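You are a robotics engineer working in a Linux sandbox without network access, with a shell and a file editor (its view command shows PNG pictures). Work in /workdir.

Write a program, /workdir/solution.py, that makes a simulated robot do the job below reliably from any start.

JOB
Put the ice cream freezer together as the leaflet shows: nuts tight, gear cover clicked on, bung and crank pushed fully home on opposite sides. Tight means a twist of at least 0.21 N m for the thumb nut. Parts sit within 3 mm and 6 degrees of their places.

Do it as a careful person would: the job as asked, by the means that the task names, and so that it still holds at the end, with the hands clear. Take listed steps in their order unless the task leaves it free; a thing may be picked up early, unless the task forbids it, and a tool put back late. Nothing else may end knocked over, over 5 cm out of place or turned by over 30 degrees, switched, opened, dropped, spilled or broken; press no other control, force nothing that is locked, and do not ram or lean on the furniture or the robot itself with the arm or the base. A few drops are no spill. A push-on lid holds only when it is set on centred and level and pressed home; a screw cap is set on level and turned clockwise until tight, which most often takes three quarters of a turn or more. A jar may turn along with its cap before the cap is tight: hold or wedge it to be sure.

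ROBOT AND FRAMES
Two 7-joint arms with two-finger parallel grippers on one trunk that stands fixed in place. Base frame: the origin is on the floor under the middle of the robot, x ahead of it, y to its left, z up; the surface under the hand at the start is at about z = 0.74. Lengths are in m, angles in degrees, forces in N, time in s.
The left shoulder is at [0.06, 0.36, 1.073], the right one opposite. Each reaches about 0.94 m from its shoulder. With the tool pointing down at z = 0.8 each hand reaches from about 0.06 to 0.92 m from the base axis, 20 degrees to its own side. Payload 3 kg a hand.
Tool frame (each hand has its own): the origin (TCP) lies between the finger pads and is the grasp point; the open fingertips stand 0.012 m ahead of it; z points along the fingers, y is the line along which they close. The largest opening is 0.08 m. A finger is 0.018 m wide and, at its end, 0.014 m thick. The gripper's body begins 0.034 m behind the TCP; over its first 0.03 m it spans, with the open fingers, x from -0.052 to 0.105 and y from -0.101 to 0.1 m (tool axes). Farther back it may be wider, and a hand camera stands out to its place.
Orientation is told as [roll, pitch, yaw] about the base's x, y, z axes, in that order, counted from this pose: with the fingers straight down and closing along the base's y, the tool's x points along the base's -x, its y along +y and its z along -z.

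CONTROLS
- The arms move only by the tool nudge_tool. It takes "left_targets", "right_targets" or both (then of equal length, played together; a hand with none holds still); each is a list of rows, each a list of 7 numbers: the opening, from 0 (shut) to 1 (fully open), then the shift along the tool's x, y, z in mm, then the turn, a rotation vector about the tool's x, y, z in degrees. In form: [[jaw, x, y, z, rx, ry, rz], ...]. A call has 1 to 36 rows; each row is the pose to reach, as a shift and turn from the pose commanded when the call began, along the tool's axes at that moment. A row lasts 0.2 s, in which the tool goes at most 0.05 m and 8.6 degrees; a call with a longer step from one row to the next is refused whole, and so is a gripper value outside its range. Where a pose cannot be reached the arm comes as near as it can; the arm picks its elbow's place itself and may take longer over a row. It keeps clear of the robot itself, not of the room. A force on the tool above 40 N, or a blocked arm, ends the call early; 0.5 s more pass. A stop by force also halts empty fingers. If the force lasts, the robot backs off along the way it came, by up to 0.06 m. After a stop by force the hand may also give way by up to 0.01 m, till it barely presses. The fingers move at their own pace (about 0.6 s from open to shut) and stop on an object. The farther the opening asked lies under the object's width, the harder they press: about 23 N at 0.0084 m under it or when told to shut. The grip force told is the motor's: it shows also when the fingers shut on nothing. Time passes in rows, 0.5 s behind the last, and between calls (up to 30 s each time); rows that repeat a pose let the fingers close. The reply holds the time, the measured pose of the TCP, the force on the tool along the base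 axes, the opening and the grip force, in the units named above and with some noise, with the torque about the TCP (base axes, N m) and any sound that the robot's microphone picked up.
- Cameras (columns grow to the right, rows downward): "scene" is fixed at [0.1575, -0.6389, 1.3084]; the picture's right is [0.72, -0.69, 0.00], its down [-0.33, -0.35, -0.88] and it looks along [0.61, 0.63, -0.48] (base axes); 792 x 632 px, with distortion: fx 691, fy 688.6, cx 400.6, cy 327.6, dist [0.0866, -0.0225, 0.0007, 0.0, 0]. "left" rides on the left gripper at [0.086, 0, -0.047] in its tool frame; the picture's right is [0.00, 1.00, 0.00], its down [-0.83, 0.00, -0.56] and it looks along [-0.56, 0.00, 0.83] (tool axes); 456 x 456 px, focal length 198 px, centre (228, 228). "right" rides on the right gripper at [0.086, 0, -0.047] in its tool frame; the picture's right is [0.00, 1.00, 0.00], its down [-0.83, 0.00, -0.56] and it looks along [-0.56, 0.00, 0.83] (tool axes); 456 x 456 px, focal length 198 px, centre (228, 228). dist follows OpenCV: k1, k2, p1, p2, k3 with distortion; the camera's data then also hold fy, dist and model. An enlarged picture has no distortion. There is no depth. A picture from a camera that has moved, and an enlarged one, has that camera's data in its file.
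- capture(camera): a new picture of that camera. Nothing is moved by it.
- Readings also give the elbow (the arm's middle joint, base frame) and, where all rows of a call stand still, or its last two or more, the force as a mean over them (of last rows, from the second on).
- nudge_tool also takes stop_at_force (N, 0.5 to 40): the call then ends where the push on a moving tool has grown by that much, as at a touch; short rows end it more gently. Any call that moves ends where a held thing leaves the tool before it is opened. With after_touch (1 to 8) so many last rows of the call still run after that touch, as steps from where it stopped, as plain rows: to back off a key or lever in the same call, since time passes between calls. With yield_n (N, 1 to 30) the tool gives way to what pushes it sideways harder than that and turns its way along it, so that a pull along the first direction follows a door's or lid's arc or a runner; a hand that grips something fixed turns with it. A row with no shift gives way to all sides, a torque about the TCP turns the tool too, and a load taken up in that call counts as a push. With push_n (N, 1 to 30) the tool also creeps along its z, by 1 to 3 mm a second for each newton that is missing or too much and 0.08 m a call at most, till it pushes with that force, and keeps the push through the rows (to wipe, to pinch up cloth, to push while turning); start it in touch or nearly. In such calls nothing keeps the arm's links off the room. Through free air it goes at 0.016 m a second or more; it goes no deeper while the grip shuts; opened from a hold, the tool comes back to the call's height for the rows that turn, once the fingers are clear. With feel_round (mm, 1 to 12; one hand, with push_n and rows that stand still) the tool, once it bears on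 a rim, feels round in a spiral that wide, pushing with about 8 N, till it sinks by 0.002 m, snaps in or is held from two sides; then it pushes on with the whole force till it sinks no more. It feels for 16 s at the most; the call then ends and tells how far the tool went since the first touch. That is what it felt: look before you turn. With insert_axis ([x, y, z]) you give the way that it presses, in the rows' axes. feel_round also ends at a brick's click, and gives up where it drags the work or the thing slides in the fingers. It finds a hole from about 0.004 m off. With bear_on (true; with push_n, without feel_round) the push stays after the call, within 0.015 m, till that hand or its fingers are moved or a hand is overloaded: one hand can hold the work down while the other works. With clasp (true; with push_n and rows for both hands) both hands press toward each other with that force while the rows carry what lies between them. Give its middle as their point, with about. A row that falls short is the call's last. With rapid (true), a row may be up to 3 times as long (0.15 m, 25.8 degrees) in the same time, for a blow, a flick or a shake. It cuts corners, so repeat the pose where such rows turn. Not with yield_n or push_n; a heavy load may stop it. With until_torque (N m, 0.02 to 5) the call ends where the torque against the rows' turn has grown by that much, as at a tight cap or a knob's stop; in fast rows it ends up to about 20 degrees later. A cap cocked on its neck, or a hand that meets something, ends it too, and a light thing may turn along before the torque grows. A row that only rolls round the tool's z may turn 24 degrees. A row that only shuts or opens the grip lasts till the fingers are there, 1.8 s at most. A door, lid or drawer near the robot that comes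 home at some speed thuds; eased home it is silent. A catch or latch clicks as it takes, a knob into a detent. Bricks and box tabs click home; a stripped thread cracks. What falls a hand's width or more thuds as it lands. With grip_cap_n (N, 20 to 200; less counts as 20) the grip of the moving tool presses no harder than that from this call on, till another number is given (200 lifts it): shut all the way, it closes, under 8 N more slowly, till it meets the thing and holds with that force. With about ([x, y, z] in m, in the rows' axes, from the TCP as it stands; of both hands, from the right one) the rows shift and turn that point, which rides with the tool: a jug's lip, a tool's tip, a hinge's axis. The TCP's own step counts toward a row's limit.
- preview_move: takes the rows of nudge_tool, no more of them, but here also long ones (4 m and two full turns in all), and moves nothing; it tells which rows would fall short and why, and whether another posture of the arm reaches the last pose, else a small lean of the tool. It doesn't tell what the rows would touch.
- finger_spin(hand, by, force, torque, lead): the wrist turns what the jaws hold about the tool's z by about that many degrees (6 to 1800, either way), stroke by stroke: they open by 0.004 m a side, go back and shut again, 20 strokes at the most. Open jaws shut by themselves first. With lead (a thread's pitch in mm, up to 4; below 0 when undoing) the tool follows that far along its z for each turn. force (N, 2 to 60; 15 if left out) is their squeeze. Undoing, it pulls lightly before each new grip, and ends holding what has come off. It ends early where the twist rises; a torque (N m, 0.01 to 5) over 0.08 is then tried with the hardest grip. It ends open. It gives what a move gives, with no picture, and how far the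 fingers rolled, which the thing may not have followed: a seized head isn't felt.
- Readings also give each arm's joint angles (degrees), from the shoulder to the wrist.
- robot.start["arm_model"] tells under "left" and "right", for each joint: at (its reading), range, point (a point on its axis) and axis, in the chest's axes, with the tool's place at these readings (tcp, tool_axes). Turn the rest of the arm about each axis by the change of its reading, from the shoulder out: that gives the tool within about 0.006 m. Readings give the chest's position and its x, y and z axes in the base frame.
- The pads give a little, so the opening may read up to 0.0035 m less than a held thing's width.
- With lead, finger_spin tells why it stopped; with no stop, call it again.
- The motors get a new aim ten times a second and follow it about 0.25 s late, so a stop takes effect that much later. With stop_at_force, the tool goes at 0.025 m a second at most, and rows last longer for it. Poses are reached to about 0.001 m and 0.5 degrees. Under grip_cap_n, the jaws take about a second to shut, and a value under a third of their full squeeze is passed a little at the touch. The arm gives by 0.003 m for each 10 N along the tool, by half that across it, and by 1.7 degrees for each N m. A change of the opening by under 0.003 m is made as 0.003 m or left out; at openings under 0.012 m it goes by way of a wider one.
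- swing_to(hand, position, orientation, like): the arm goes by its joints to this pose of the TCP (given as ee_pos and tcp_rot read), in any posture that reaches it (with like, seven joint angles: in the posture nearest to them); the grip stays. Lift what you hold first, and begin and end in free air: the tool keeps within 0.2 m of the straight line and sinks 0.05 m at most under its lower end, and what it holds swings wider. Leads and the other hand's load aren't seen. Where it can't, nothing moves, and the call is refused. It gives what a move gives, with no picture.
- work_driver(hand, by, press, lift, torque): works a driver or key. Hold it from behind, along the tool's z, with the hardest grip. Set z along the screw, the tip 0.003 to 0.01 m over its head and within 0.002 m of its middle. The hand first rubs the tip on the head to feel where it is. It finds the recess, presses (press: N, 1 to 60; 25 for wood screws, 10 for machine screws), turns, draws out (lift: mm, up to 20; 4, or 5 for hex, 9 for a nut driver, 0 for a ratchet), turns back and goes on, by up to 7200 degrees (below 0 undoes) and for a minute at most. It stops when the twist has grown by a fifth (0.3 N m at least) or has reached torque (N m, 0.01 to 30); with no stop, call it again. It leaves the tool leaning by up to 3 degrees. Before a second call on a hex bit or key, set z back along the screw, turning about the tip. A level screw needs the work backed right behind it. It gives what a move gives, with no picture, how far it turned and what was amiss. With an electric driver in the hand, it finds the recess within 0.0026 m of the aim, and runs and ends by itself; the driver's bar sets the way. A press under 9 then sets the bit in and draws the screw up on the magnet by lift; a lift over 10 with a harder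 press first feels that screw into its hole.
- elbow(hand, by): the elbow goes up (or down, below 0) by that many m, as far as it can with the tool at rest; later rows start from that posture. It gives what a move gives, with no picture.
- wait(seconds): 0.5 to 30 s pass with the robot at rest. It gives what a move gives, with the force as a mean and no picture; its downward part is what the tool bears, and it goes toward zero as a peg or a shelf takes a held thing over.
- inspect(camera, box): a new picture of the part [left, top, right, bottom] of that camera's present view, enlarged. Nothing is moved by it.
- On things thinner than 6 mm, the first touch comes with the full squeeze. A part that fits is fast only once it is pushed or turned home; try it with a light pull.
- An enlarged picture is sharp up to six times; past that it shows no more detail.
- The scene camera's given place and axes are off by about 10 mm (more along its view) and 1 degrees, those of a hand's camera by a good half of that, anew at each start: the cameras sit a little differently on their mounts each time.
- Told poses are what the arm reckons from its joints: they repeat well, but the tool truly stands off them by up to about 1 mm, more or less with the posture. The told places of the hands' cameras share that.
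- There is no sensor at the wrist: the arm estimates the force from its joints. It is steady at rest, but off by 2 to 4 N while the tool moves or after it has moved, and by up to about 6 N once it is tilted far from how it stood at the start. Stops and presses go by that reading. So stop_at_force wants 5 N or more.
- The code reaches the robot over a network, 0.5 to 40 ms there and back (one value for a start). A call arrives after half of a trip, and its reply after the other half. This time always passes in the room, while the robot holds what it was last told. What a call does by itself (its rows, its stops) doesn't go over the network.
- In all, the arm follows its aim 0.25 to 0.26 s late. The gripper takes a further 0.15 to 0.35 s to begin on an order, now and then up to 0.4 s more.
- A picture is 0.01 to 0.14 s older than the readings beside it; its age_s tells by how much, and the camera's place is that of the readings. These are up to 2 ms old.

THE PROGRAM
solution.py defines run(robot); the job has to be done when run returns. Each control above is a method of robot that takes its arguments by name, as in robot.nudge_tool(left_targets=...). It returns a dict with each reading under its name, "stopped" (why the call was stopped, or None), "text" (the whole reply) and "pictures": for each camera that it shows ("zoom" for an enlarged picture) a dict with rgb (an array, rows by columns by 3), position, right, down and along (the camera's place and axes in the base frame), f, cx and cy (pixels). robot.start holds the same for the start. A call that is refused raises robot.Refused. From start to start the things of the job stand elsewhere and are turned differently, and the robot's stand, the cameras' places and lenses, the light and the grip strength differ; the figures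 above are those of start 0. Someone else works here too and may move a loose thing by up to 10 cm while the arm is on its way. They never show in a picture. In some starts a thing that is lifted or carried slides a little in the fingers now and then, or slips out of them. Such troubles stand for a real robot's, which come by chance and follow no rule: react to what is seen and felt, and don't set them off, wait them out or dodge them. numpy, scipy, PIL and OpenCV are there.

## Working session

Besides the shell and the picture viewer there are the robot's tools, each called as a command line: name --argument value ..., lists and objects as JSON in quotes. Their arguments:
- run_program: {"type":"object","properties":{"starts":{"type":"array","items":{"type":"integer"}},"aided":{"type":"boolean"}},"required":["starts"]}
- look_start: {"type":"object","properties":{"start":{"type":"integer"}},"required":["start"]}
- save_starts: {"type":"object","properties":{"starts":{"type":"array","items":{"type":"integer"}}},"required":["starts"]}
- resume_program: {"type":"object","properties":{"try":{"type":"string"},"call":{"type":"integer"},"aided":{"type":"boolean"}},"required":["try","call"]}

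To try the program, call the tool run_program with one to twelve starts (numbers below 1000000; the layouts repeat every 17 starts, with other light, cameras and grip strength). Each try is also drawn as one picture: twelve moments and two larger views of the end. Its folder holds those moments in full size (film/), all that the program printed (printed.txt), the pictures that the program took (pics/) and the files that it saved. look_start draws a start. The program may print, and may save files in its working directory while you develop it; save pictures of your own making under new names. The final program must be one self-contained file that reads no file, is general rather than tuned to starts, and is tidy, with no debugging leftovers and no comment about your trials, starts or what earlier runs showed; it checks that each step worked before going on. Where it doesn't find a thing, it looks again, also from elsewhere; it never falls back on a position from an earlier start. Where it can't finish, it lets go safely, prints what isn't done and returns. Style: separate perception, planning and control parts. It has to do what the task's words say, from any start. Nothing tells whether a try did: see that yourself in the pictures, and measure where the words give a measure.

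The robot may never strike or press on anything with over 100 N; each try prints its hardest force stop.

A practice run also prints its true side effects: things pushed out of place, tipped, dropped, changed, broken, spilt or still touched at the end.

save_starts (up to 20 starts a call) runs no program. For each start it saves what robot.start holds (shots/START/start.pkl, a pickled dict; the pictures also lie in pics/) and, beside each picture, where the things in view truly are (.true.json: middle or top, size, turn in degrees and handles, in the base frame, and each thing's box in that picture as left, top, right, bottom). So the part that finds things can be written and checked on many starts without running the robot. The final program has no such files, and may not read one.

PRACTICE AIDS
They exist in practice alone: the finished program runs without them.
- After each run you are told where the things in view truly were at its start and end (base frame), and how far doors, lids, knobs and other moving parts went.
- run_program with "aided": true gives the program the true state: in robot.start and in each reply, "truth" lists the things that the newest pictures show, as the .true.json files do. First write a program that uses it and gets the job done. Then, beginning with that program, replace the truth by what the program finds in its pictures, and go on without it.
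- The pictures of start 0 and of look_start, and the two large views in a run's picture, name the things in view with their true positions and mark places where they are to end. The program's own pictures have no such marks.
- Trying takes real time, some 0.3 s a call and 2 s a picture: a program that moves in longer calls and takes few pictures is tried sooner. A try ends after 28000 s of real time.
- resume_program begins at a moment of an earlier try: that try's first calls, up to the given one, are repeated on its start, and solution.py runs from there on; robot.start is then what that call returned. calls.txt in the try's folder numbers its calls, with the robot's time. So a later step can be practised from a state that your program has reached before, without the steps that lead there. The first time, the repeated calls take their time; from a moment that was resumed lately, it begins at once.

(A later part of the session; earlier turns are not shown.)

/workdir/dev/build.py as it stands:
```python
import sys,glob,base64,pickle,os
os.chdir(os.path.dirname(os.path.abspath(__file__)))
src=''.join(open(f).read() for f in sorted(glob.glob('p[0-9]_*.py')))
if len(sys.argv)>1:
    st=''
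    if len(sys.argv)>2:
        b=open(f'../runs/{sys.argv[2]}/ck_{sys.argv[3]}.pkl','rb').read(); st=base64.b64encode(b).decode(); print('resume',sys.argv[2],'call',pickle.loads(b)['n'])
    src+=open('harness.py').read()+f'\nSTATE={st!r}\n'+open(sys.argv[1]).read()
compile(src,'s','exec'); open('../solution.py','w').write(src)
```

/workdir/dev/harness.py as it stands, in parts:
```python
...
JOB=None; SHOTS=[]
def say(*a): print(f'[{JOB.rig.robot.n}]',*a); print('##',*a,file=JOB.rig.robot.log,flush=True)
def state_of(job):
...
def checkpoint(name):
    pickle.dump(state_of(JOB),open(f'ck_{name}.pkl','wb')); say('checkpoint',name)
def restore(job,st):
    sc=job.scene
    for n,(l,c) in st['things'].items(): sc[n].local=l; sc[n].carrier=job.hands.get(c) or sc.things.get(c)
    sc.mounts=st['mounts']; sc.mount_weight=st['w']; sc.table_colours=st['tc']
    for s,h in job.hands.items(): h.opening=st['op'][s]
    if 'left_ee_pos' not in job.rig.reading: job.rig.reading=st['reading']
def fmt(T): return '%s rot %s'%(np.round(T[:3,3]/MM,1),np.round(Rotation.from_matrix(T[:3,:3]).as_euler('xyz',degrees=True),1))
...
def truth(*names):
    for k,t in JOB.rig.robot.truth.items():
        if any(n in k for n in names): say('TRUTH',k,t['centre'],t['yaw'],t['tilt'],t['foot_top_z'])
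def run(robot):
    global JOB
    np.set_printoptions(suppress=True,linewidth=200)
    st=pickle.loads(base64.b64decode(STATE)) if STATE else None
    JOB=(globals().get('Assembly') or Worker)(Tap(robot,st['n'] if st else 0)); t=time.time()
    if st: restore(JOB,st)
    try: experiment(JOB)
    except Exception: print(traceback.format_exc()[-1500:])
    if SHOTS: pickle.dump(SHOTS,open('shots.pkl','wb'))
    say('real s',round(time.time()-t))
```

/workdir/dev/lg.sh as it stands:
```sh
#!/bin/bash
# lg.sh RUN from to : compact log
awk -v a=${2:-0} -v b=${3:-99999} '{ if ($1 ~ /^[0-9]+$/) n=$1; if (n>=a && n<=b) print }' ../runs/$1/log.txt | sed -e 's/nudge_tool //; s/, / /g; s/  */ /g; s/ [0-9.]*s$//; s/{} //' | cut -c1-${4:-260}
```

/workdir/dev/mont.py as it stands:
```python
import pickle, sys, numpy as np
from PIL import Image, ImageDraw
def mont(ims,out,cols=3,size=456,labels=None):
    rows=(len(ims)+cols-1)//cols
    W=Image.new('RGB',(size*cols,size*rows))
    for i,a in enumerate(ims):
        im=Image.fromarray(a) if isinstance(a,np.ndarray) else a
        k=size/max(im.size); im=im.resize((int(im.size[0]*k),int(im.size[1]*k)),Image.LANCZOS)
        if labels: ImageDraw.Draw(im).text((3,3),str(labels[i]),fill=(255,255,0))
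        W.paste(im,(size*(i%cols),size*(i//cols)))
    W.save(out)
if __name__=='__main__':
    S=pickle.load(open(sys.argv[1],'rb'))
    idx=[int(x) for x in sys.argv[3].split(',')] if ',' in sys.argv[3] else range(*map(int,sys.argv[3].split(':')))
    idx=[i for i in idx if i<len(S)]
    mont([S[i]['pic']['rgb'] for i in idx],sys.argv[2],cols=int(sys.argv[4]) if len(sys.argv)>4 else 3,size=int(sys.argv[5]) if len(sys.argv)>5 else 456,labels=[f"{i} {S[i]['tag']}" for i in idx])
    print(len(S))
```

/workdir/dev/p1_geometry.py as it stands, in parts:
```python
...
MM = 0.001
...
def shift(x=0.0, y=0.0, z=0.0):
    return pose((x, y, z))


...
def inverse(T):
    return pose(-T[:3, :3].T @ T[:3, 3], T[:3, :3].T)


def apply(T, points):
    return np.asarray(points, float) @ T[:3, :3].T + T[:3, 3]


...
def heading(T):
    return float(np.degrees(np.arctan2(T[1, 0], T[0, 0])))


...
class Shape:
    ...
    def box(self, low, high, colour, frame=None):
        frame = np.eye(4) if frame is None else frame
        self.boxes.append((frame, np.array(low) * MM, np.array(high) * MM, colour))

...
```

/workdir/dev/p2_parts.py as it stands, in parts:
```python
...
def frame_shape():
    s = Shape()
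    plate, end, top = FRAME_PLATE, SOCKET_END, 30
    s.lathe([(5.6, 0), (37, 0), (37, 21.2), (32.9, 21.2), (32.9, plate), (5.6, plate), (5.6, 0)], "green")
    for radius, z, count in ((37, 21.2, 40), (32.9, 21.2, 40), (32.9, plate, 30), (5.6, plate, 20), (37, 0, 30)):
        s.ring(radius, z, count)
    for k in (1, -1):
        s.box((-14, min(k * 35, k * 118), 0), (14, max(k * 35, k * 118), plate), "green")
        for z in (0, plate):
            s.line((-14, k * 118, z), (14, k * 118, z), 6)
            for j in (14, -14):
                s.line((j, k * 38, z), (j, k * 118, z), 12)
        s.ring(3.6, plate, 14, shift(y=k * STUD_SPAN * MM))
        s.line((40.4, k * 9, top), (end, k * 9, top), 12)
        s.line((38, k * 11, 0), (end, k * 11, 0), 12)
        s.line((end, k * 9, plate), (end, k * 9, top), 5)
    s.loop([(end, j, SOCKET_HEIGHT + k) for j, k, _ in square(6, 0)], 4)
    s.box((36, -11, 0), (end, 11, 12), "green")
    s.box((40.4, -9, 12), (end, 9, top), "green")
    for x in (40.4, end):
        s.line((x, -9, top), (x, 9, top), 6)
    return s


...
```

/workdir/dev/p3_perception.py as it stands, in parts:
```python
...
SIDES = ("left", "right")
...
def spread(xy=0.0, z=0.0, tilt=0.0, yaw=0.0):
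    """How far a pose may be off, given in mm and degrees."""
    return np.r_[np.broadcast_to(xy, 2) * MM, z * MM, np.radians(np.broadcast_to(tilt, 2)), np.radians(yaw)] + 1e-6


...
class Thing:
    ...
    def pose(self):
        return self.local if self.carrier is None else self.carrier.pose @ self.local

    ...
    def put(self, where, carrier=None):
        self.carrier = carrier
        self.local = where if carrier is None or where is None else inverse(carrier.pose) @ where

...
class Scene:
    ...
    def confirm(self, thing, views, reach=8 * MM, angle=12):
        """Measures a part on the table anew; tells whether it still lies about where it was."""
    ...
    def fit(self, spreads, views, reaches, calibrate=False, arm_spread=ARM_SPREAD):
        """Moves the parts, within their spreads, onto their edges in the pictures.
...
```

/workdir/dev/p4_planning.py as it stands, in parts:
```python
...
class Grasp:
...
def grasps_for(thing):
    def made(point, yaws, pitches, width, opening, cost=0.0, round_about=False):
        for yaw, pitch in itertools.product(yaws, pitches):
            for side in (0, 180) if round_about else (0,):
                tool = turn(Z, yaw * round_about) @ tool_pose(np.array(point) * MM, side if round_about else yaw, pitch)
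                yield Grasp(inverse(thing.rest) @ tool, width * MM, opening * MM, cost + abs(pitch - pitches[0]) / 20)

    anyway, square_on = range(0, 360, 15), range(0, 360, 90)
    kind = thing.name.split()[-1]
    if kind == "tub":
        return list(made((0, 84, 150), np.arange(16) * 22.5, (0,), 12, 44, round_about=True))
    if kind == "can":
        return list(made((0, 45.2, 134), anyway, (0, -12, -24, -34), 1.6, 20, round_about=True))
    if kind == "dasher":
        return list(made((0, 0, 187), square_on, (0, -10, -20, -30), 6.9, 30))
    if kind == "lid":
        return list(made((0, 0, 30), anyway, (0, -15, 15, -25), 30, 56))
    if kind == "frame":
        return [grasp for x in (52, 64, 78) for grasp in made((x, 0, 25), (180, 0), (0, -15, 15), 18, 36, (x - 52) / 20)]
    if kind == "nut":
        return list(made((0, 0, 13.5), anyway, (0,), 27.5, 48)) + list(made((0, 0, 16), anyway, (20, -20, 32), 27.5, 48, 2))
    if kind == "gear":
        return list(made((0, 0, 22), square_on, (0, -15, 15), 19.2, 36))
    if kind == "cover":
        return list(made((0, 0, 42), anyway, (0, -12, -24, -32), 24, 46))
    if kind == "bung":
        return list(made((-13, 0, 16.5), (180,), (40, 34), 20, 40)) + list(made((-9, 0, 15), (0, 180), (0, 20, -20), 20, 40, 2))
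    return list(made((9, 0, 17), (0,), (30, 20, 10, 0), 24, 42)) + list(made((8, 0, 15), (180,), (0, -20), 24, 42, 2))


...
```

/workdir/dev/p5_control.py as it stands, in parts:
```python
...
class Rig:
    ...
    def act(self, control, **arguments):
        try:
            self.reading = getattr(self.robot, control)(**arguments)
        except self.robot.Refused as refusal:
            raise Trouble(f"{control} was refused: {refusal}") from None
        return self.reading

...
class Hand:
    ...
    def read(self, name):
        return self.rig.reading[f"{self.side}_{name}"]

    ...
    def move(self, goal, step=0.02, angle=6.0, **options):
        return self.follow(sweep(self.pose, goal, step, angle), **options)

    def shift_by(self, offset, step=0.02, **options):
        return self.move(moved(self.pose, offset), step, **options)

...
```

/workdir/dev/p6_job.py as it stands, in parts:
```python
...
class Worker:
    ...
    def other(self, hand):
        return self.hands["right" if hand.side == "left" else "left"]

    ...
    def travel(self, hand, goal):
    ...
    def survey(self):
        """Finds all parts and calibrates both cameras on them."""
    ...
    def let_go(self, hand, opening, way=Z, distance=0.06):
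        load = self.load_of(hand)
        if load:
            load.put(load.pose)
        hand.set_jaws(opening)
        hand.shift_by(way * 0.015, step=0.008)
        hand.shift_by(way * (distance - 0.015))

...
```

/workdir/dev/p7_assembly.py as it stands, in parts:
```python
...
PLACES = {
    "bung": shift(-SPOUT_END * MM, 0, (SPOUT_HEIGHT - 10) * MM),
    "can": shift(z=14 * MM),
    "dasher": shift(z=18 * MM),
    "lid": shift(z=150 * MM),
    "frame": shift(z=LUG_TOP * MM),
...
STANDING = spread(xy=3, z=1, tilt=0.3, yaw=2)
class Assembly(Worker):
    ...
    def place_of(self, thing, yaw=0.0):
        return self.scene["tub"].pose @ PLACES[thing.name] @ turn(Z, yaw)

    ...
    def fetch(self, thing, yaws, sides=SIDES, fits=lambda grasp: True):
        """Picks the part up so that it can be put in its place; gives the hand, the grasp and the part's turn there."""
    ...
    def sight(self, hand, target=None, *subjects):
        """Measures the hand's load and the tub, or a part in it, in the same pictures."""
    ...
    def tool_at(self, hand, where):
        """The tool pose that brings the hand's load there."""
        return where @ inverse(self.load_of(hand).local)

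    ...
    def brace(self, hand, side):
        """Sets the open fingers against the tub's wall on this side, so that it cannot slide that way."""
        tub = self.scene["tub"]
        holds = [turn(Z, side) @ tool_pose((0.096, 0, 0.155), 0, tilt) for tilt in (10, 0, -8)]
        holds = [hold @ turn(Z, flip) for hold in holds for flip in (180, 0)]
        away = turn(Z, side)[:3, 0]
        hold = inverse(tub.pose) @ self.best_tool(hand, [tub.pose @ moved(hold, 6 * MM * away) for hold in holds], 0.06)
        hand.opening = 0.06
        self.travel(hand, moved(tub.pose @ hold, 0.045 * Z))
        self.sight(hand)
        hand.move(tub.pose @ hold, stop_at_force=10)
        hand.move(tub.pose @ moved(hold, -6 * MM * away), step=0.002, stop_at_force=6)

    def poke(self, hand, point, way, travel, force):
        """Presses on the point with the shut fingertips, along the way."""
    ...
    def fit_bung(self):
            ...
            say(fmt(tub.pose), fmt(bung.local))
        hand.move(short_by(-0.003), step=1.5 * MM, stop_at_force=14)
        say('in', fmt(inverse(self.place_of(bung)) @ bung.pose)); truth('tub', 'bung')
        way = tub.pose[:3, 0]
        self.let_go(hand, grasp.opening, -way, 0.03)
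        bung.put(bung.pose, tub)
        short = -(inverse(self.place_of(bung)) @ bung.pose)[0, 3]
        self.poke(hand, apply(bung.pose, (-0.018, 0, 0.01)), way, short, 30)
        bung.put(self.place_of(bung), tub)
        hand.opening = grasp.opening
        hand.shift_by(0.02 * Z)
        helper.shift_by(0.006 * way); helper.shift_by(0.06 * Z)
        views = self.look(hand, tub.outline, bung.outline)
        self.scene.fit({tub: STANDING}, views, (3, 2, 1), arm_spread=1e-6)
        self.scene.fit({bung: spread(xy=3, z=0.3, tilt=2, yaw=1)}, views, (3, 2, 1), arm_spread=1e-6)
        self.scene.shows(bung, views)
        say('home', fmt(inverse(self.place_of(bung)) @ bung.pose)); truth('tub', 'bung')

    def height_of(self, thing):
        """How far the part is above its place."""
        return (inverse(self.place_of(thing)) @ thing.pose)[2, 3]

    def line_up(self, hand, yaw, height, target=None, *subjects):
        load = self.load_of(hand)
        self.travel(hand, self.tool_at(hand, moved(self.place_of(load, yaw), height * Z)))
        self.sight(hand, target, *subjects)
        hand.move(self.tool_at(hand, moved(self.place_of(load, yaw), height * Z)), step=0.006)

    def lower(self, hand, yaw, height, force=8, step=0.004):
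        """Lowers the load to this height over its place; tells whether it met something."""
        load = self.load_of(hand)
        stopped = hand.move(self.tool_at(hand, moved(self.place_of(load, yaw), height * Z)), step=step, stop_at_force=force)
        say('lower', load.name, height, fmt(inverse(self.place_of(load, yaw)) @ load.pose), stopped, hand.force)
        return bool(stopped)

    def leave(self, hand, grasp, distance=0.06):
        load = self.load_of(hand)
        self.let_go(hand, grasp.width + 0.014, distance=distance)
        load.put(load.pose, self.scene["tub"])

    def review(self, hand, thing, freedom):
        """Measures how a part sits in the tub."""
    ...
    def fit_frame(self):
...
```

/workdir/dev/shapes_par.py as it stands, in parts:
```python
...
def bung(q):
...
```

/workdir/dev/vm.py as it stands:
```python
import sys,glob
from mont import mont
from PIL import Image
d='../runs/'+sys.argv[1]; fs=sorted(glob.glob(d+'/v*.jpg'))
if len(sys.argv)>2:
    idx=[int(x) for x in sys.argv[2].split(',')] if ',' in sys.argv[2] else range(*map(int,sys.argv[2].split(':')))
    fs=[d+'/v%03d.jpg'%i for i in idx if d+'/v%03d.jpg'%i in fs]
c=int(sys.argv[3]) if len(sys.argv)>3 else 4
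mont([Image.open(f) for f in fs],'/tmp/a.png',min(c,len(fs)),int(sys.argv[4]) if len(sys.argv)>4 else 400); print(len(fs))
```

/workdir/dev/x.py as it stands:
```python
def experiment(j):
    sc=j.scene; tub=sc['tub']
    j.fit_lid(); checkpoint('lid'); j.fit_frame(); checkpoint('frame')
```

resume_program --try "016_start0" --call 136 --aided true

```text
start 0: the program ran to its end; ended at 242 s after 31 calls; force stops 0; side effects: none; picture: runs/017_start0/film.png
truly, at the start (base frame, m): wooden freezer tub middle [0.77, 0.102, 0.839], turned -94.0 degrees; cream can middle [0.816, 0.296, 0.81], turned -102.0 degrees; dasher middle [0.861, 0.423, 0.841], turned -85.0 degrees; can lid middle [0.674, 0.299, 0.754], turned -87.0 degrees; gear frame middle [0.75, -0.122, 0.755], turned -95.0 degrees; drive gear middle [0.661, 0.439, 0.751], turned -73.0 degrees; freezer crank middle [0.599, -0.276, 0.752], turned -83.0 degrees; wooden bung middle [0.583, 0.291, 0.75], turned -81.0 degrees; gear cover middle [0.788, -0.272, 0.761], turned 33.0 degrees; thumb nut middle [0.577, 0.187, 0.747], turned 31.0 degrees; thumb nut middle [0.595, 0.122, 0.747], turned -29.0 degrees
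truly, at the end (base frame, m): wooden freezer tub middle [0.742, 0.069, 0.84], turned -53.0 degrees; cream can middle [0.836, 0.301, 0.81], turned -99.0 degrees; dasher middle [0.861, 0.423, 0.841], turned -85.0 degrees; can lid middle [0.676, 0.303, 0.754], turned -86.0 degrees; gear frame middle [0.75, -0.122, 0.755], turned -95.0 degrees; drive gear middle [0.661, 0.439, 0.751], turned -73.0 degrees; freezer crank middle [0.599, -0.276, 0.752], turned -83.0 degrees; wooden bung middle [0.582, 0.297, 0.75], turned -84.0 degrees; gear cover middle [0.788, -0.272, 0.761], turned 33.0 degrees; thumb nut middle [0.558, 0.18, 0.747], turned 39.0 degrees; thumb nut middle [0.601, 0.166, 0.747], turned -55.0 degrees; dasher block middle [0.861, 0.423, 0.751], turned -85.0 degrees
Traceback (most recent call last):
  File "solution.py", line 1812, in run
    try: experiment(JOB)
         ~~~~~~~~~~^^^^^
  File "solution.py", line 1820, in experiment
    j.fit_lid(); checkpoint('lid'); j.fit_frame(); checkpoint('frame')
    ~~~~~~~~~^^
  File "solution.py", line 1731, in fit_lid
    self.line_up(hand, yaw, 0.072)
    ~~~~~~~~~~~~^^^^^^^^^^^^^^^^^^
  File "solution.py", line 1683, in line_up
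    self.travel(hand, self.tool_at(hand, moved(self.place_of(load, yaw), height * Z)))
    ~~~~~~~~~~~^^^^^^^^^^^^^^^^^^^^^^^^^^^^^^^^^^^^^^^^^^^^^^^^^^^^^^^^^^^^^^^^^^^^^^^
  File "solution.py", line 1358, in travel
    raise Trouble(f"the {hand.side} hand was stopped on its way")
<run_path>.Trouble: the left hand was stopped on its way

[167] real s 46
```

```bash
cd /workdir/runs; wc -l 016_start0/calls.txt 017_start0/calls.txt; sed -n '1,3p;19,30p' 016_start0/calls.txt | tr '\n' ';'; echo; sed -n '1,3p;19,30p' 017_start0/calls.txt | tr '\n' ';'; echo; tail -n 2 016_start0/calls.txt; sed -n '134,139p' 017_start0/calls.txt; cd ../dev; ./lg.sh 017_start0 0 999 250 | head -30
```

```text
 136 016_start0/calls.txt
 167 017_start0/calls.txt
 303 total
1 3.4 s nudge_tool;2 5.5 s nudge_tool;3 5.5 s capture;19 24.0 s capture;20 24.0 s inspect;21 28.2 s nudge_tool;22 33.5 s nudge_tool;23 33.5 s inspect;24 34.6 s nudge_tool;25 37.0 s nudge_tool;26 37.8 s nudge_tool;27 39.6 s nudge_tool;28 40.7 s nudge_tool;29 41.8 s nudge_tool;30 41.8 s inspect;
1 3.4 s nudge_tool;2 5.5 s nudge_tool;3 5.5 s capture;19 24.0 s capture;20 24.0 s inspect;21 28.2 s nudge_tool;22 33.5 s nudge_tool;23 33.5 s inspect;24 34.6 s nudge_tool;25 37.0 s nudge_tool;26 37.8 s nudge_tool;27 39.6 s nudge_tool;28 40.7 s nudge_tool;29 41.8 s nudge_tool;30 41.8 s inspect;
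135 205.2 s inspect
136 205.2 s inspect
134 196.7 s nudge_tool
135 196.7 s inspect
136 196.7 s inspect
137 202.2 s nudge_tool
138 203.7 s nudge_tool
139 203.7 s inspect
137 left 21 [0.7 -81.6 181.4 112.0 48.5 -4.0 152.8] -> [0.681 0.2743 0.8917] [-0.2 -23.2 -115.5] F [-0.8 -1.6 1.0] M [-0.1 -0.15 0.21] gap 0.0559
138 left 5 [0.7 38.2 -16.4 39.9 7.8 -1.8 17.8] -> [0.6748 0.2992 0.8406] [0.3 -25.1 -135.1] F [-0.3 -0.3 1.6] M [-0.06 -0.35 0.06] gap 0.0559
# agree lid [0.92 0.48] [674.4 299.2 740. ] rot [ 0. 0. -0.] v1
140 left 2 [0.7 14.9 -0.4 32.4 0.3 0.1 -0.1] -> [0.6738 0.2992 0.8037] [0.2 -25.0 -135.1] F [0.5 -0.2 0.6] M [-0.09 -0.07 0.07] gap 0.0559
141 left 2 [0.7 11.3 0.4 23.1 0.2 0.0 -0.1] {'stop_at_force': 10} -> [0.6741 0.2995 0.8007] [-0.3 -25.0 -134.9] F [0.1 0.2 -0.4] M [-0.24 -0.18 0.16] gap 0.0559 stopped in row 1 (left hand): the force on the tool changed by as much as was asked; the 
142 left 2 [0.7 -6.3 -0.1 -13.6 0.0 0.0 0.0] -> [0.6741 0.2992 0.8157] [-0.4 -25.0 -134.8] F [-0.3 0.1 -0.9] M [-0.27 -0.3 0.06] gap 0.0559
143 left 3 [0.7 -19.0 -0.3 -40.8 0.0 0.0 0.0] -> [0.6736 0.2996 0.8608] [-0.3 -25.0 -134.8] F [0.3 -0.1 -0.6] M [-0.04 -0.15 0.25] gap 0.0559
144 left 10 [0.7 -118.0 -11.1 -230.9 -14.4 22.1 -63.8] -> [0.6603 0.2998 1.1202] [0.2 -0.3 -69.6] F [-1.4 -0.3 -1.4] M [-0.08 -0.18 0.16] gap 0.0559
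146 left 10 [0.7 133.7 -14.6 -0.6 -0.0 0.4 -69.6] -> [0.6 0.4206 1.1208] [0.2 0.1 -0.3] F [-0.4 -0.8 0.9] M [0.13 -0.09 0.01] gap 0.0559
# agree lid [0.75 0.94] [673.8 298.9 740. ] rot [ 0. -0. -0.] v2
148 left 18 [0.7 -74.9 -122.3 280.2 29.3 -12.5 132.1] -> [0.6736 0.2983 0.8389] [-0.3 -25.2 -135.3] F [-1.0 0.2 -0.5] M [-0.17 -0.29 0.17] gap 0.0559
# agree lid [0.92 0.58] [674.2 299.3 740. ] rot [0. 0. 0.] v4
150 left 2 [0.7 15.5 -0.1 30.2 -0.4 0.2 -0.3] -> [0.6746 0.3 0.8056] [0.3 -24.8 -134.9] F [-0.2 -1.1 0.1] M [-0.2 -0.11 -0.16] gap 0.0559
151 left 2 [0.7 10.9 0.1 25.4 0.3 -0.2 0.1] {'stop_at_force': 10} -> [0.6743 0.2996 0.7945] [0.3 -24.7 -135.0] F [-0.5 -0.3 -1.0] M [-0.07 -0.07 -0.12] gap 0.0559 stopped in row 2 (left hand): the force on the tool changed by as much as was asked; th
152 left 2 [0.7 -6.3 0.1 -13.6 0.0 0.0 0.0] -> [0.6745 0.2991 0.81] [0.3 -24.7 -135.0] F [-1.3 -0.1 -1.7] M [-0.15 -0.33 0.11] gap 0.0559
153 left 3 [0.7 -18.8 0.2 -40.9 0.0 0.0 0.0] -> [0.6741 0.2993 0.8542] [0.3 -25.1 -135.0] F [-0.8 0.1 -0.3] M [-0.05 -0.12 0.06] gap 0.0559
154 left 10 [0.7 -121.3 -9.2 -236.7 -14.0 22.5 -63.8] -> [0.6611 0.2992 1.1205] [0.1 0.2 -70.0] F [-0.5 0.0 -0.2] M [-0.04 -0.17 0.0] gap 0.0559
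156 left 10 [0.7 134.4 -16.1 0.9 0.2 -0.1 -70.0] -> [0.5997 0.4199 1.1204] [0.0 0.1 0.3] F [0.2 -1.9 0.6] M [0.42 -0.14 0.19] gap 0.0559
# agree lid [0.74 0.95] [673.9 299.1 740. ] rot [ 0. 0. -0.] v5
158 left 18 [0.7 -74.0 -121.2 280.3 29.3 -12.1 132.7] -> [0.6732 0.2985 0.8395] [-0.2 -25.1 -135.5] F [-0.5 0.6 0.4] M [-0.25 -0.24 0.14] gap 0.0559
# agree lid [0.91 0.57] [674.5 299.6 740. ] rot [ 0. -0. -0.] v7
160 left 2 [0.7 16.2 0.2 30.5 -0.4 0.1 -0.5] -> [0.6745 0.2995 0.8052] [0.3 -25.1 -134.7] F [-0.8 0.1 1.6] M [-0.15 -0.26 0.11] gap 0.0559
161 left 2 [0.7 11.6 -0.2 24.6 0.4 0.1 0.3] {'stop_at_force': 10} -> [0.6748 0.2992 0.7785] [0.1 -24.9 -135.1] F [-2.3 -0.7 2.1] M [0.02 -0.65 0.07] gap 0.0559
162 left 1 [0.7 3.7 -0.5 7.7 0.1 -0.1 -0.1] {'stop_at_force': 10} -> [0.6742 0.3 0.7696] [0.0 -25.0 -135.0] F [-0.6 -0.2 1.6] M [-0.09 -0.22 0.17] gap 0.0559
163 left 2 [0.0 0.0 0.0 0.0 0.0 0.0 0.0] -> [0.6742 0.3002 0.7696] [0.0 -24.9 -135.1] F [-0.9 0.1 1.5] M [-0.11 -0.28 0.19] gap 0.0308
164 left 3 [0.0 -4.2 0.0 -9.1 0.0 0.0 0.0] -> [0.675 0.3004 0.7798] [0.0 -24.9 -135.1] F [-0.2 -0.2 -2.2] M [-0.07 -0.19 0.02] gap 0.0308
165 left 3 [0.0 -10.5 0.0 -22.7 0.0 0.0 0.0] -> [0.6745 0.3007 0.8048] [0.0 -25.0 -135.0] F [-1.2 -0.3 -2.4] M [-0.11 -0.25 0.05] gap 0.0308
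# agree lid [0.95 0.13] held [11.8 -0.1 26.8] rot [-161.8 17.2 47.3] v8
167 left 18 [0.0 -246.5 171.1 -90.8 -2.4 0.1 -3.8] -> [0.6745 0.2997 0.9919] [0.0 -24.8 -135.0] F [-0.1 -0.8 -0.3] M [-0.05 -0.12 -0.14] gap 0.0 stopped in row 8 (left hand): the held thing left the tool; the commanded pose is now the measured one he
## real s 46
```

View /workdir/runs/017_start0/film.png

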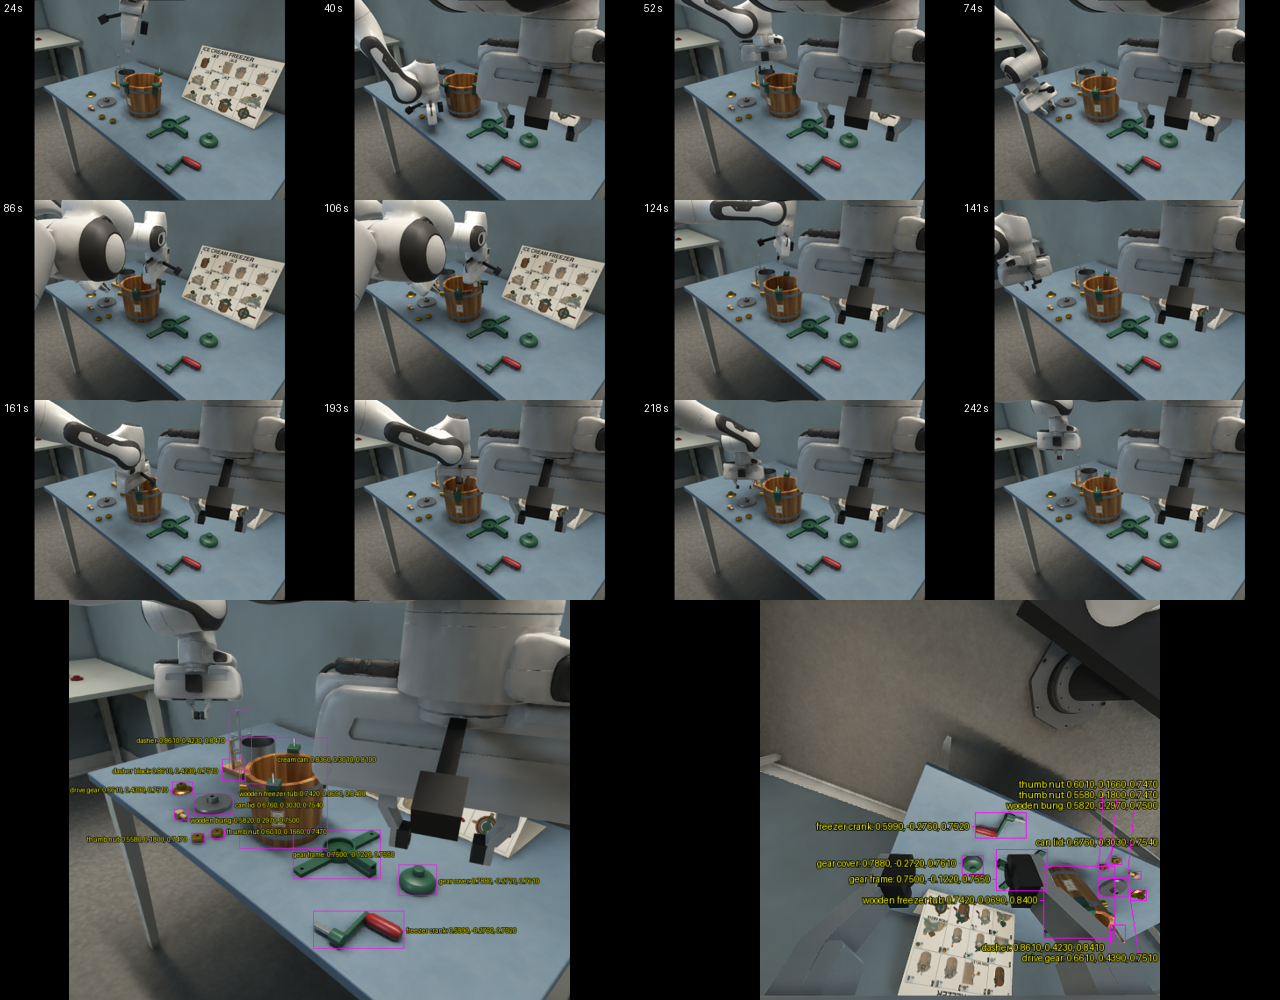

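```bash
cd /workdir/dev; python3 - <<'E'
s=open('harness.py').read()
s=s.replace("    if st: restore(JOB,st)\n","""    if st:
        restore(JOB,st); d=[np.linalg.norm(np.subtract(JOB.rig.reading[h+'_ee_pos'],st['reading'][h+'_ee_pos'])) for h in SIDES]
        say('replay off by',np.round(np.array(d)/MM,1))
        if max(d)>.006: return
""")
open('harness.py','w').write(s)
E
python3 build.py x.py 016_start0 dasher
```

```text
resume 016_start0 call 136
```

resume_program --try "016_start0" --call 135 --aided true

```text
start 0: the program ran to its end; ended at 316 s after 73 calls; force stops 0; side effects: none; picture: runs/018_start0/film.png
truly, at the start (base frame, m): wooden freezer tub middle [0.77, 0.102, 0.839], turned -94.0 degrees; cream can middle [0.816, 0.296, 0.81], turned -102.0 degrees; dasher middle [0.861, 0.423, 0.841], turned -85.0 degrees; can lid middle [0.674, 0.299, 0.754], turned -87.0 degrees; gear frame middle [0.75, -0.122, 0.755], turned -95.0 degrees; drive gear middle [0.661, 0.439, 0.751], turned -73.0 degrees; freezer crank middle [0.599, -0.276, 0.752], turned -83.0 degrees; wooden bung middle [0.583, 0.291, 0.75], turned -81.0 degrees; gear cover middle [0.788, -0.272, 0.761], turned 33.0 degrees; thumb nut middle [0.577, 0.187, 0.747], turned 31.0 degrees; thumb nut middle [0.595, 0.122, 0.747], turned -29.0 degrees
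truly, at the end (base frame, m): wooden freezer tub middle [0.663, 0.045, 0.839], turned -130.0 degrees; cream can middle [0.666, 0.047, 0.824], turned -101.0 degrees; dasher middle [0.666, 0.047, 0.855], turned -130.0 degrees; can lid middle [0.665, 0.047, 0.9], turned -83.0 degrees; gear frame middle [0.752, -0.122, 0.755], turned -94.0 degrees; drive gear middle [0.661, 0.439, 0.751], turned -73.0 degrees; freezer crank middle [0.599, -0.276, 0.752], turned -83.0 degrees; wooden bung middle [0.736, 0.131, 0.845], turned -130.0 degrees; gear cover middle [0.788, -0.272, 0.761], turned 33.0 degrees; thumb nut middle [0.577, 0.187, 0.747], turned 31.0 degrees; thumb nut middle [0.61, 0.23, 0.747], turned -89.0 degrees
[136] replay off by [5.5 0.4]
[150] lower lid 0.03 [ 0.  -0.2 29.9] rot [-0.1 -0.2  0. ] None [-0.2 -0.4  0.7]
[151] lower lid -0.008 [ 0.2 -0.7 -3.5] rot [0.2 0.1 0. ] stopped in row 19 (left hand): the force on the tool changed by as much as was asked; the commanded pose now lies on the row's line, as far along as the tool got [1. 0. 2.]
[156] review lid True [  0.1   0.3 146.2] rot [ -0.1   0.1 135. ] tub [665.   48.6 740. ] rot [  -0.1   -0.1 -130.2]
[156] TRUTH wooden freezer tub [0.663, 0.045, 0.839] -130.0 0 [0.74, 0.939]
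[156] TRUTH can lid [0.665, 0.047, 0.9] -83.0 0 [0.886, 0.914]
[156] checkpoint lid
Traceback (most recent call last):
  File "solution.py", line 1815, in run
    try: experiment(JOB)
         ~~~~~~~~~~^^^^^
  File "solution.py", line 1823, in experiment
    j.fit_lid(); checkpoint('lid'); j.fit_frame(); checkpoint('frame')
                                    ~~~~~~~~~~~^^
  File "solution.py", line 1739, in fit_frame
    hand, grasp, yaw = self.fetch(frame, [0])
                       ~~~~~~~~~~^^^^^^^^^^^^
  File "solution.py", line 1594, in fetch
    hand, grasp, goal = self.pick_up(thing, choose)
                        ~~~~~~~~~~~~^^^^^^^^^^^^^^^
  File "solution.py", line 1475, in pick_up
    raise Trouble(f"the {thing.name} could not be picked up")
<run_path>.Trouble: the frame could not be picked up

[209] real s 115
```

```bash
cd /workdir/dev; ./lg.sh 018_start0 150 170 230 | grep -v '^## '; python3 vm.py 018_start0 1:13 6 270
```

```text
150 left 15 [0.0 17.2 0.7 38.3 -0.2 -0.1 0.1] {'stop_at_force': 8} -> [0.6649 0.0479 0.9491] [0.6 -24.9 -130.5] F [-0.2 -0.4 0.7] M [0.07 -0.18 0.0] gap 0.0308
151 left 19 [0.0 16.0 -0.4 34.3 0.3 -0.1 -0.1] {'stop_at_force': 8} -> [0.6652 0.0472 0.9157] [0.1 -24.9 -130.3] F [1.0 0.0 2.0] M [-0.05 -0.25 0.18] gap 0.0308 stopped in row 19 (left hand): the force on the tool changed by as mu
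152 left 2 [0.5 0.0 0.0 0.0 0.0 0.0 0.0] -> [0.6651 0.0472 0.9157] [0.1 -24.9 -130.3] F [0.7 0.0 1.9] M [-0.02 -0.21 0.18] gap 0.0437
153 left 2 [0.5 -6.3 0.0 -13.6 0.0 0.0 0.0] -> [0.6647 0.0481 0.93] [0.1 -24.9 -130.3] F [-0.2 -0.8 -1.1] M [-0.14 -0.12 0.15] gap 0.0437
154 left 3 [0.5 -18.9 0.1 -40.8 0.0 0.0 0.0] -> [0.6653 0.0478 0.9753] [0.1 -24.9 -130.3] F [-0.6 -0.7 -1.0] M [0.02 -0.31 0.07] gap 0.0437
# agree lid [0.89 0.37] [665.5 48.2 886.1] rot [0. 0.3 4.8] v7
157 left 19 [0.5 108.0 -479.2 -210.5 -18.3 21.0 -104.6] -> [0.4219 0.5018 1.1198] [-0.5 5.0 -25.3] F [-1.4 -1.3 -0.9] M [0.16 -0.37 -0.05] gap 0.0437
158 right 20 [0.5 -472.3 187.7 243.6 2.8 -4.3 -60.4] -> [0.7488 -0.1411 0.835] [0.2 -0.1 85.3] F [-1.8 -0.2 2.4] M [0.13 -0.3 -0.07] gap 0.0359
# agree frame [0.86 0.89] [753.4 -88.4 740. ] rot [ 0. -0. -94.6] v9
160 right 2 [0.5 -0.9 -0.4 35.0 0.2 0.1 -0.1] -> [0.7494 -0.1405 0.8005] [-0.2 0.1 85.7] F [-2.0 -1.8 0.0] M [0.25 -0.23 0.01] gap 0.0359
161 right 2 [0.5 -0.3 0.3 27.5 -0.2 -0.1 0.3] {'stop_at_force': 10} -> [0.7486 -0.1403 0.7728] [-0.2 0.1 85.2] F [-2.7 -0.4 1.4] M [0.06 -0.19 -0.02] gap 0.0359
162 right 1 [0.5 -0.2 -0.5 7.8 -0.2 -0.1 -0.2] {'stop_at_force': 10} -> [0.7495 -0.14 0.7644] [0.2 -0.2 85.2] F [-2.0 0.5 1.0] M [0.01 -0.26 0.06] gap 0.0359
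163 right 2 [0.0 0.0 0.0 0.0 0.0 0.0 0.0] -> [0.7495 -0.14 0.7644] [0.2 -0.2 85.3] F [-2.0 0.7 0.8] M [-0.04 -0.25 0.1] gap 0.0216
164 right 2 [0.5 0.0 0.0 0.0 0.0 0.0 0.0] -> [0.7495 -0.14 0.7644] [0.2 -0.2 85.3] F [-2.2 0.6 0.8] M [-0.03 -0.25 0.05] gap 0.0356
165 right 2 [0.5 -0.1 0.1 -15.0 0.0 0.0 0.0] -> [0.7495 -0.1399 0.7796] [0.2 -0.2 85.3] F [-2.3 -0.7 0.9] M [0.07 -0.27 -0.08] gap 0.0356
166 right 3 [0.5 -0.2 0.2 -45.0 0.0 0.0 0.0] -> [0.7491 -0.1395 0.8251] [0.2 -0.2 85.3] F [-2.0 -0.3 1.3] M [0.13 -0.2 0.07] gap 0.0356
167 right 11 [0.5 36.7 87.3 -294.7 0.2 0.2 15.3] -> [0.6601 -0.1699 1.1193] [-0.2 -0.1 70.0] F [-2.1 -0.3 1.4] M [0.15 -0.29 0.03] gap 0.0356
169 right 15 [0.5 -127.1 88.9 -0.8 -10.1 6.7 114.7] -> [0.6206 -0.02 1.1207] [-0.5 10.2 -45.1] F [-1.0 -0.1 1.7] M [0.05 -0.13 -0.07] gap 0.0356
# agree frame [0.73 0.82] [755.1 -88.2 740. ] rot [ -0. -0. -94.3] v10
12
```

View /tmp/a.png

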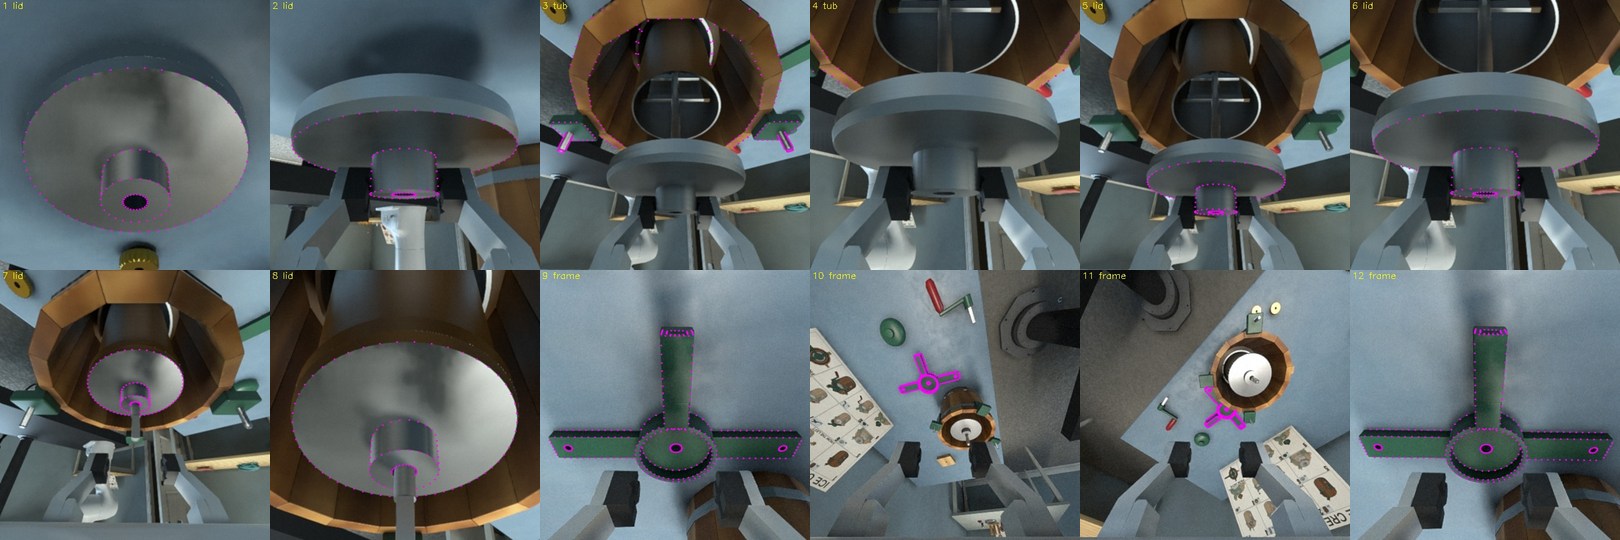

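```bash
cd /workdir/dev; python3 - <<'E'
s=open('p2_parts.py').read()
s=s.replace('''    s.box((36, -11, 0), (end, 11, 12), "green")
    s.box((40.4, -9, 12), (end, 9, top), "green")
''','''    s.box((36, -11, 0), (end, 11, top - 2), "green")
    s.box((40.4, -9, 12), (end, 9, top), "green")
''')
open('p2_parts.py','w').write(s)
s=open('p4_planning.py').read()
s=s.replace("made((x, 0, 25), (180, 0), (0, -15, 15), 18, 36, (x - 52) / 20)","made((x, 0, 22), (180, 0), (0, -15, 15), 22, 40, (x - 50) / 20)").replace("for x in (52, 64, 78)","for x in (50, 62, 76)")
open('p4_planning.py','w').write(s)
s=open('p7_assembly.py').read()
s=s.replace('"lid": shift(z=150 * MM)','"lid": shift(z=146 * MM)').replace("self.line_up(hand, yaw, 0.072)","self.line_up(hand, yaw, 0.076)")
open('p7_assembly.py','w').write(s)
s=open('build.py').read()
s=s.replace("st=base64.b64encode(b).decode();","d=pickle.loads(b); d['n']+=int(sys.argv[4]) if len(sys.argv)>4 else 0; b=pickle.dumps(d); st=base64.b64encode(b).decode();")
open('build.py','w').write(s)
E
cat > x.py <<'E'
def experiment(j):
    sc=j.scene; tub=sc['tub']
    j.fit_frame(); checkpoint('frame')
E
python3 build.py x.py 018_start0 lid -1
```

```text
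resume 018_start0 call 155
```

resume_program --try "018_start0" --call 155 --aided true

```text
start 0: the program ran to its end; ended at 225 s after 0 calls; force stops 0; side effects: none; picture: runs/019_start0/film.png
truly, at the start (base frame, m): wooden freezer tub middle [0.77, 0.102, 0.839], turned -94.0 degrees; cream can middle [0.816, 0.296, 0.81], turned -102.0 degrees; dasher middle [0.861, 0.423, 0.841], turned -85.0 degrees; can lid middle [0.674, 0.299, 0.754], turned -87.0 degrees; gear frame middle [0.75, -0.122, 0.755], turned -95.0 degrees; drive gear middle [0.661, 0.439, 0.751], turned -73.0 degrees; freezer crank middle [0.599, -0.276, 0.752], turned -83.0 degrees; wooden bung middle [0.583, 0.291, 0.75], turned -81.0 degrees; gear cover middle [0.788, -0.272, 0.761], turned 33.0 degrees; thumb nut middle [0.577, 0.187, 0.747], turned 31.0 degrees; thumb nut middle [0.595, 0.122, 0.747], turned -29.0 degrees
truly, at the end (base frame, m): wooden freezer tub middle [0.742, 0.069, 0.84], turned -53.0 degrees; cream can middle [0.816, 0.296, 0.81], turned -102.0 degrees; dasher middle [0.861, 0.423, 0.841], turned -85.0 degrees; can lid middle [0.674, 0.299, 0.754], turned -87.0 degrees; gear frame middle [0.75, -0.122, 0.755], turned -95.0 degrees; drive gear middle [0.661, 0.439, 0.751], turned -73.0 degrees; freezer crank middle [0.599, -0.276, 0.752], turned -83.0 degrees; wooden bung middle [0.582, 0.297, 0.75], turned -84.0 degrees; gear cover middle [0.788, -0.272, 0.761], turned 33.0 degrees; thumb nut middle [0.558, 0.18, 0.747], turned 39.0 degrees; thumb nut middle [0.601, 0.166, 0.747], turned -55.0 degrees; dasher block middle [0.861, 0.423, 0.751], turned -85.0 degrees; ice cream freezer leaflet middle [1.099, -0.153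, 0.873], turned -91.0 degrees
[155] replay off by [78.6 12.7]
```

```bash
cd /workdir/dev; python3 build.py x.py 018_start0 lid -2
```

```text
resume 018_start0 call 154
```

resume_program --try "018_start0" --call 154 --aided true

```text
start 0: the program ran to its end; ended at 225 s after 0 calls; force stops 0; side effects: none; picture: runs/020_start0/film.png
truly, at the start (base frame, m): wooden freezer tub middle [0.77, 0.102, 0.839], turned -94.0 degrees; cream can middle [0.816, 0.296, 0.81], turned -102.0 degrees; dasher middle [0.861, 0.423, 0.841], turned -85.0 degrees; can lid middle [0.674, 0.299, 0.754], turned -87.0 degrees; gear frame middle [0.75, -0.122, 0.755], turned -95.0 degrees; drive gear middle [0.661, 0.439, 0.751], turned -73.0 degrees; freezer crank middle [0.599, -0.276, 0.752], turned -83.0 degrees; wooden bung middle [0.583, 0.291, 0.75], turned -81.0 degrees; gear cover middle [0.788, -0.272, 0.761], turned 33.0 degrees; thumb nut middle [0.577, 0.187, 0.747], turned 31.0 degrees; thumb nut middle [0.595, 0.122, 0.747], turned -29.0 degrees
truly, at the end (base frame, m): wooden freezer tub middle [0.742, 0.069, 0.84], turned -53.0 degrees; cream can middle [0.816, 0.296, 0.81], turned -102.0 degrees; dasher middle [0.861, 0.423, 0.841], turned -85.0 degrees; can lid middle [0.674, 0.299, 0.754], turned -87.0 degrees; gear frame middle [0.75, -0.122, 0.755], turned -95.0 degrees; drive gear middle [0.661, 0.439, 0.751], turned -73.0 degrees; freezer crank middle [0.599, -0.276, 0.752], turned -83.0 degrees; wooden bung middle [0.582, 0.297, 0.75], turned -84.0 degrees; gear cover middle [0.788, -0.272, 0.761], turned 33.0 degrees; thumb nut middle [0.558, 0.18, 0.747], turned 39.0 degrees; thumb nut middle [0.601, 0.166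, 0.747], turned -55.0 degrees; dasher block middle [0.861, 0.423, 0.751], turned -85.0 degrees; ice cream freezer leaflet middle [1.099, -0.153, 0.873], turned -91.0 degrees
[154] replay off by [78.6 12.7]
```

```bash
cd /workdir/dev; python3 - <<'E'
s=open('p7_assembly.py').read()
s+='''
    def fit_nut(self, nut):
        hand, grasp, yaw = self.fetch(nut, range(0, 360, 15), fits=lambda grasp: grasp.cost == 0)
        tub = self.scene["tub"]
        stud = apply(self.place_of(nut), np.array([(x, y, z) for x in (-18, 18) for y in (-18, 18) for z in (-10, 45)]) * MM)
        for height in (0.035, 0.02):
            self.line_up(hand, yaw, height, None, tub.outline, stud)
        checkpoint('over' + nut.name[0])
        self.lower(hand, yaw, -0.002, 7, 0.001)
        truth('nut', 'tub')
        for _ in range(4):
            r = self.rig.act("finger_spin", hand=hand.side, by=1080, force=20, torque=0.3, lead=1.25)
            say(self.height_of(nut), [k for k in r if not k.startswith(('left', 'right'))], r['stopped'])
            if r['stopped']:
                break
        hand.opening = hand.gap
        self.leave(hand, grasp)
        self.review(hand, nut, spread(xy=1, z=5, tilt=2))

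    def fit_gear(self):
        gear = self.scene["gear"]
        turned = heading(self.scene["dasher"].local)
        hand, grasp, yaw = self.fetch(gear, turned + np.arange(4) * 90)
        self.line_up(hand, yaw, 0.034)
        self.lower(hand, yaw, -0.004, 8, 0.002)
        self.leave(hand, grasp)
        self.review(hand, gear, spread(xy=1, z=5, tilt=2, yaw=3))

    def fit_cover(self):
        cover = self.scene["cover"]
        hand, grasp, yaw = self.fetch(cover, range(0, 360, 15))
        self.line_up(hand, yaw, 0.03, self.scene["frame"])
        self.lower(hand, yaw, -0.012, 12, 0.0015)
        truth('cover')
        self.leave(hand, grasp, 0.03)
        self.poke(hand, apply(cover.pose, (0, 0, 0.0415)), -Z, 0.003, 30)
        hand.opening = 0.04
        hand.shift_by(0.04 * Z)
        self.review(hand, cover, spread(xy=1, z=5, tilt=2))

    def fit_crank(self):
        tub, crank, frame = self.scene["tub"], self.scene["crank"], self.scene["frame"]
        hand, grasp, _ = self.fetch(crank, [0], ["right"], lambda grasp: grasp.cost < 2)
        helper = self.other(hand)

        def short_by(distance):
            return self.tool_at(hand, frame.pose @ inverse(PLACES["frame"]) @ PLACES["crank"] @ shift(distance))

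        self.travel(hand, short_by(0.056))
        self.brace(helper, 180)
        checkpoint('crankheld')
        mouth = apply(self.place_of(crank), np.array([(-0.03, 0, -0.02), (0.07, 0, 0.02)]))
        for distance in (0.056, 0.044):
            hand.move(short_by(distance), step=0.006)
            self.sight(hand, frame, np.vstack([frame.outline, crank.outline]), mouth)
            say(fmt(frame.local), fmt(crank.local))
        hand.move(short_by(0.014), step=1.5 * MM, stop_at_force=14)
        say('in', fmt(inverse(self.place_of(crank)) @ crank.pose)); truth('tub', 'crank')
        way = -tub.pose[:3, 0]
        self.let_go(hand, grasp.opening, -hand.pose[:3, 2], 0.04)
        crank.put(crank.pose, tub)
        short = (inverse(self.place_of(crank)) @ crank.pose)[0, 3]
        truth('tub', 'crank')
        checkpoint('crankin')
'''
s=s.replace('''        bung.put(self.place_of(bung), tub)
        hand.opening''','''        hand.opening''').replace('''        self.scene.fit({tub: STANDING}, views, (3, 2, 1), arm_spread=1e-6)
        self.scene.fit({bung:''','''        bung.put(self.place_of(bung), tub)
        self.scene.confirm(tub, views, 0.012)
        self.scene.fit({bung:''')
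open('p7_assembly.py','w').write(s)
s=open('p4_planning.py').read()
open('p4_planning.py','w').write(s)
E
cat > x.py <<'E'
def experiment(j):
    sc=j.scene; tub=sc['tub']
    j.survey(); checkpoint('survey')
    for n,f in [('bung',j.fit_bung),('can',j.fit_can),('dasher',j.fit_dasher),('lid',j.fit_lid),('frame',j.fit_frame),('nut1',lambda:j.fit_nut(sc['first nut'])),('nut2',lambda:j.fit_nut(sc['second nut'])),('gear',j.fit_gear),('cover',j.fit_cover),('crank',j.fit_crank)]:
        f(); checkpoint(n)
E
sed -i 's/say(.lower., load.name, height, fmt(inverse(self.place_of(load, yaw)) @ load.pose), stopped, hand.force)/say("lower", load.name, height, fmt(inverse(self.place_of(load, yaw)) @ load.pose), bool(stopped), hand.force)/' p7_assembly.py
python3 - <<'E'
s=open('/workdir/dev/harness.py').read()
s=s.replace("def say(*a): print(f'[{JOB.rig.robot.n}]',*a); print('##',*a,file=JOB.rig.robot.log,flush=True)","def say(*a): print('##',f'[{JOB.rig.robot.n}]',*a,file=JOB.rig.robot.log,flush=True)")
s=s.replace("    except Exception: print(traceback.format_exc()[-1500:])","    except Exception as e: print(JOB.rig.robot.n,repr(e),[f'{f.name}:{f.lineno}' for f in traceback.extract_tb(e.__traceback__)][2:]); say(traceback.format_exc())")
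s=s.replace("        if max(d)>.006: return","        if max(d)>.006: print('DIVERGED'); return")
open('/workdir/dev/harness.py','w').write(s)
E
python3 build.py x.py
```

```text
(no output)
```

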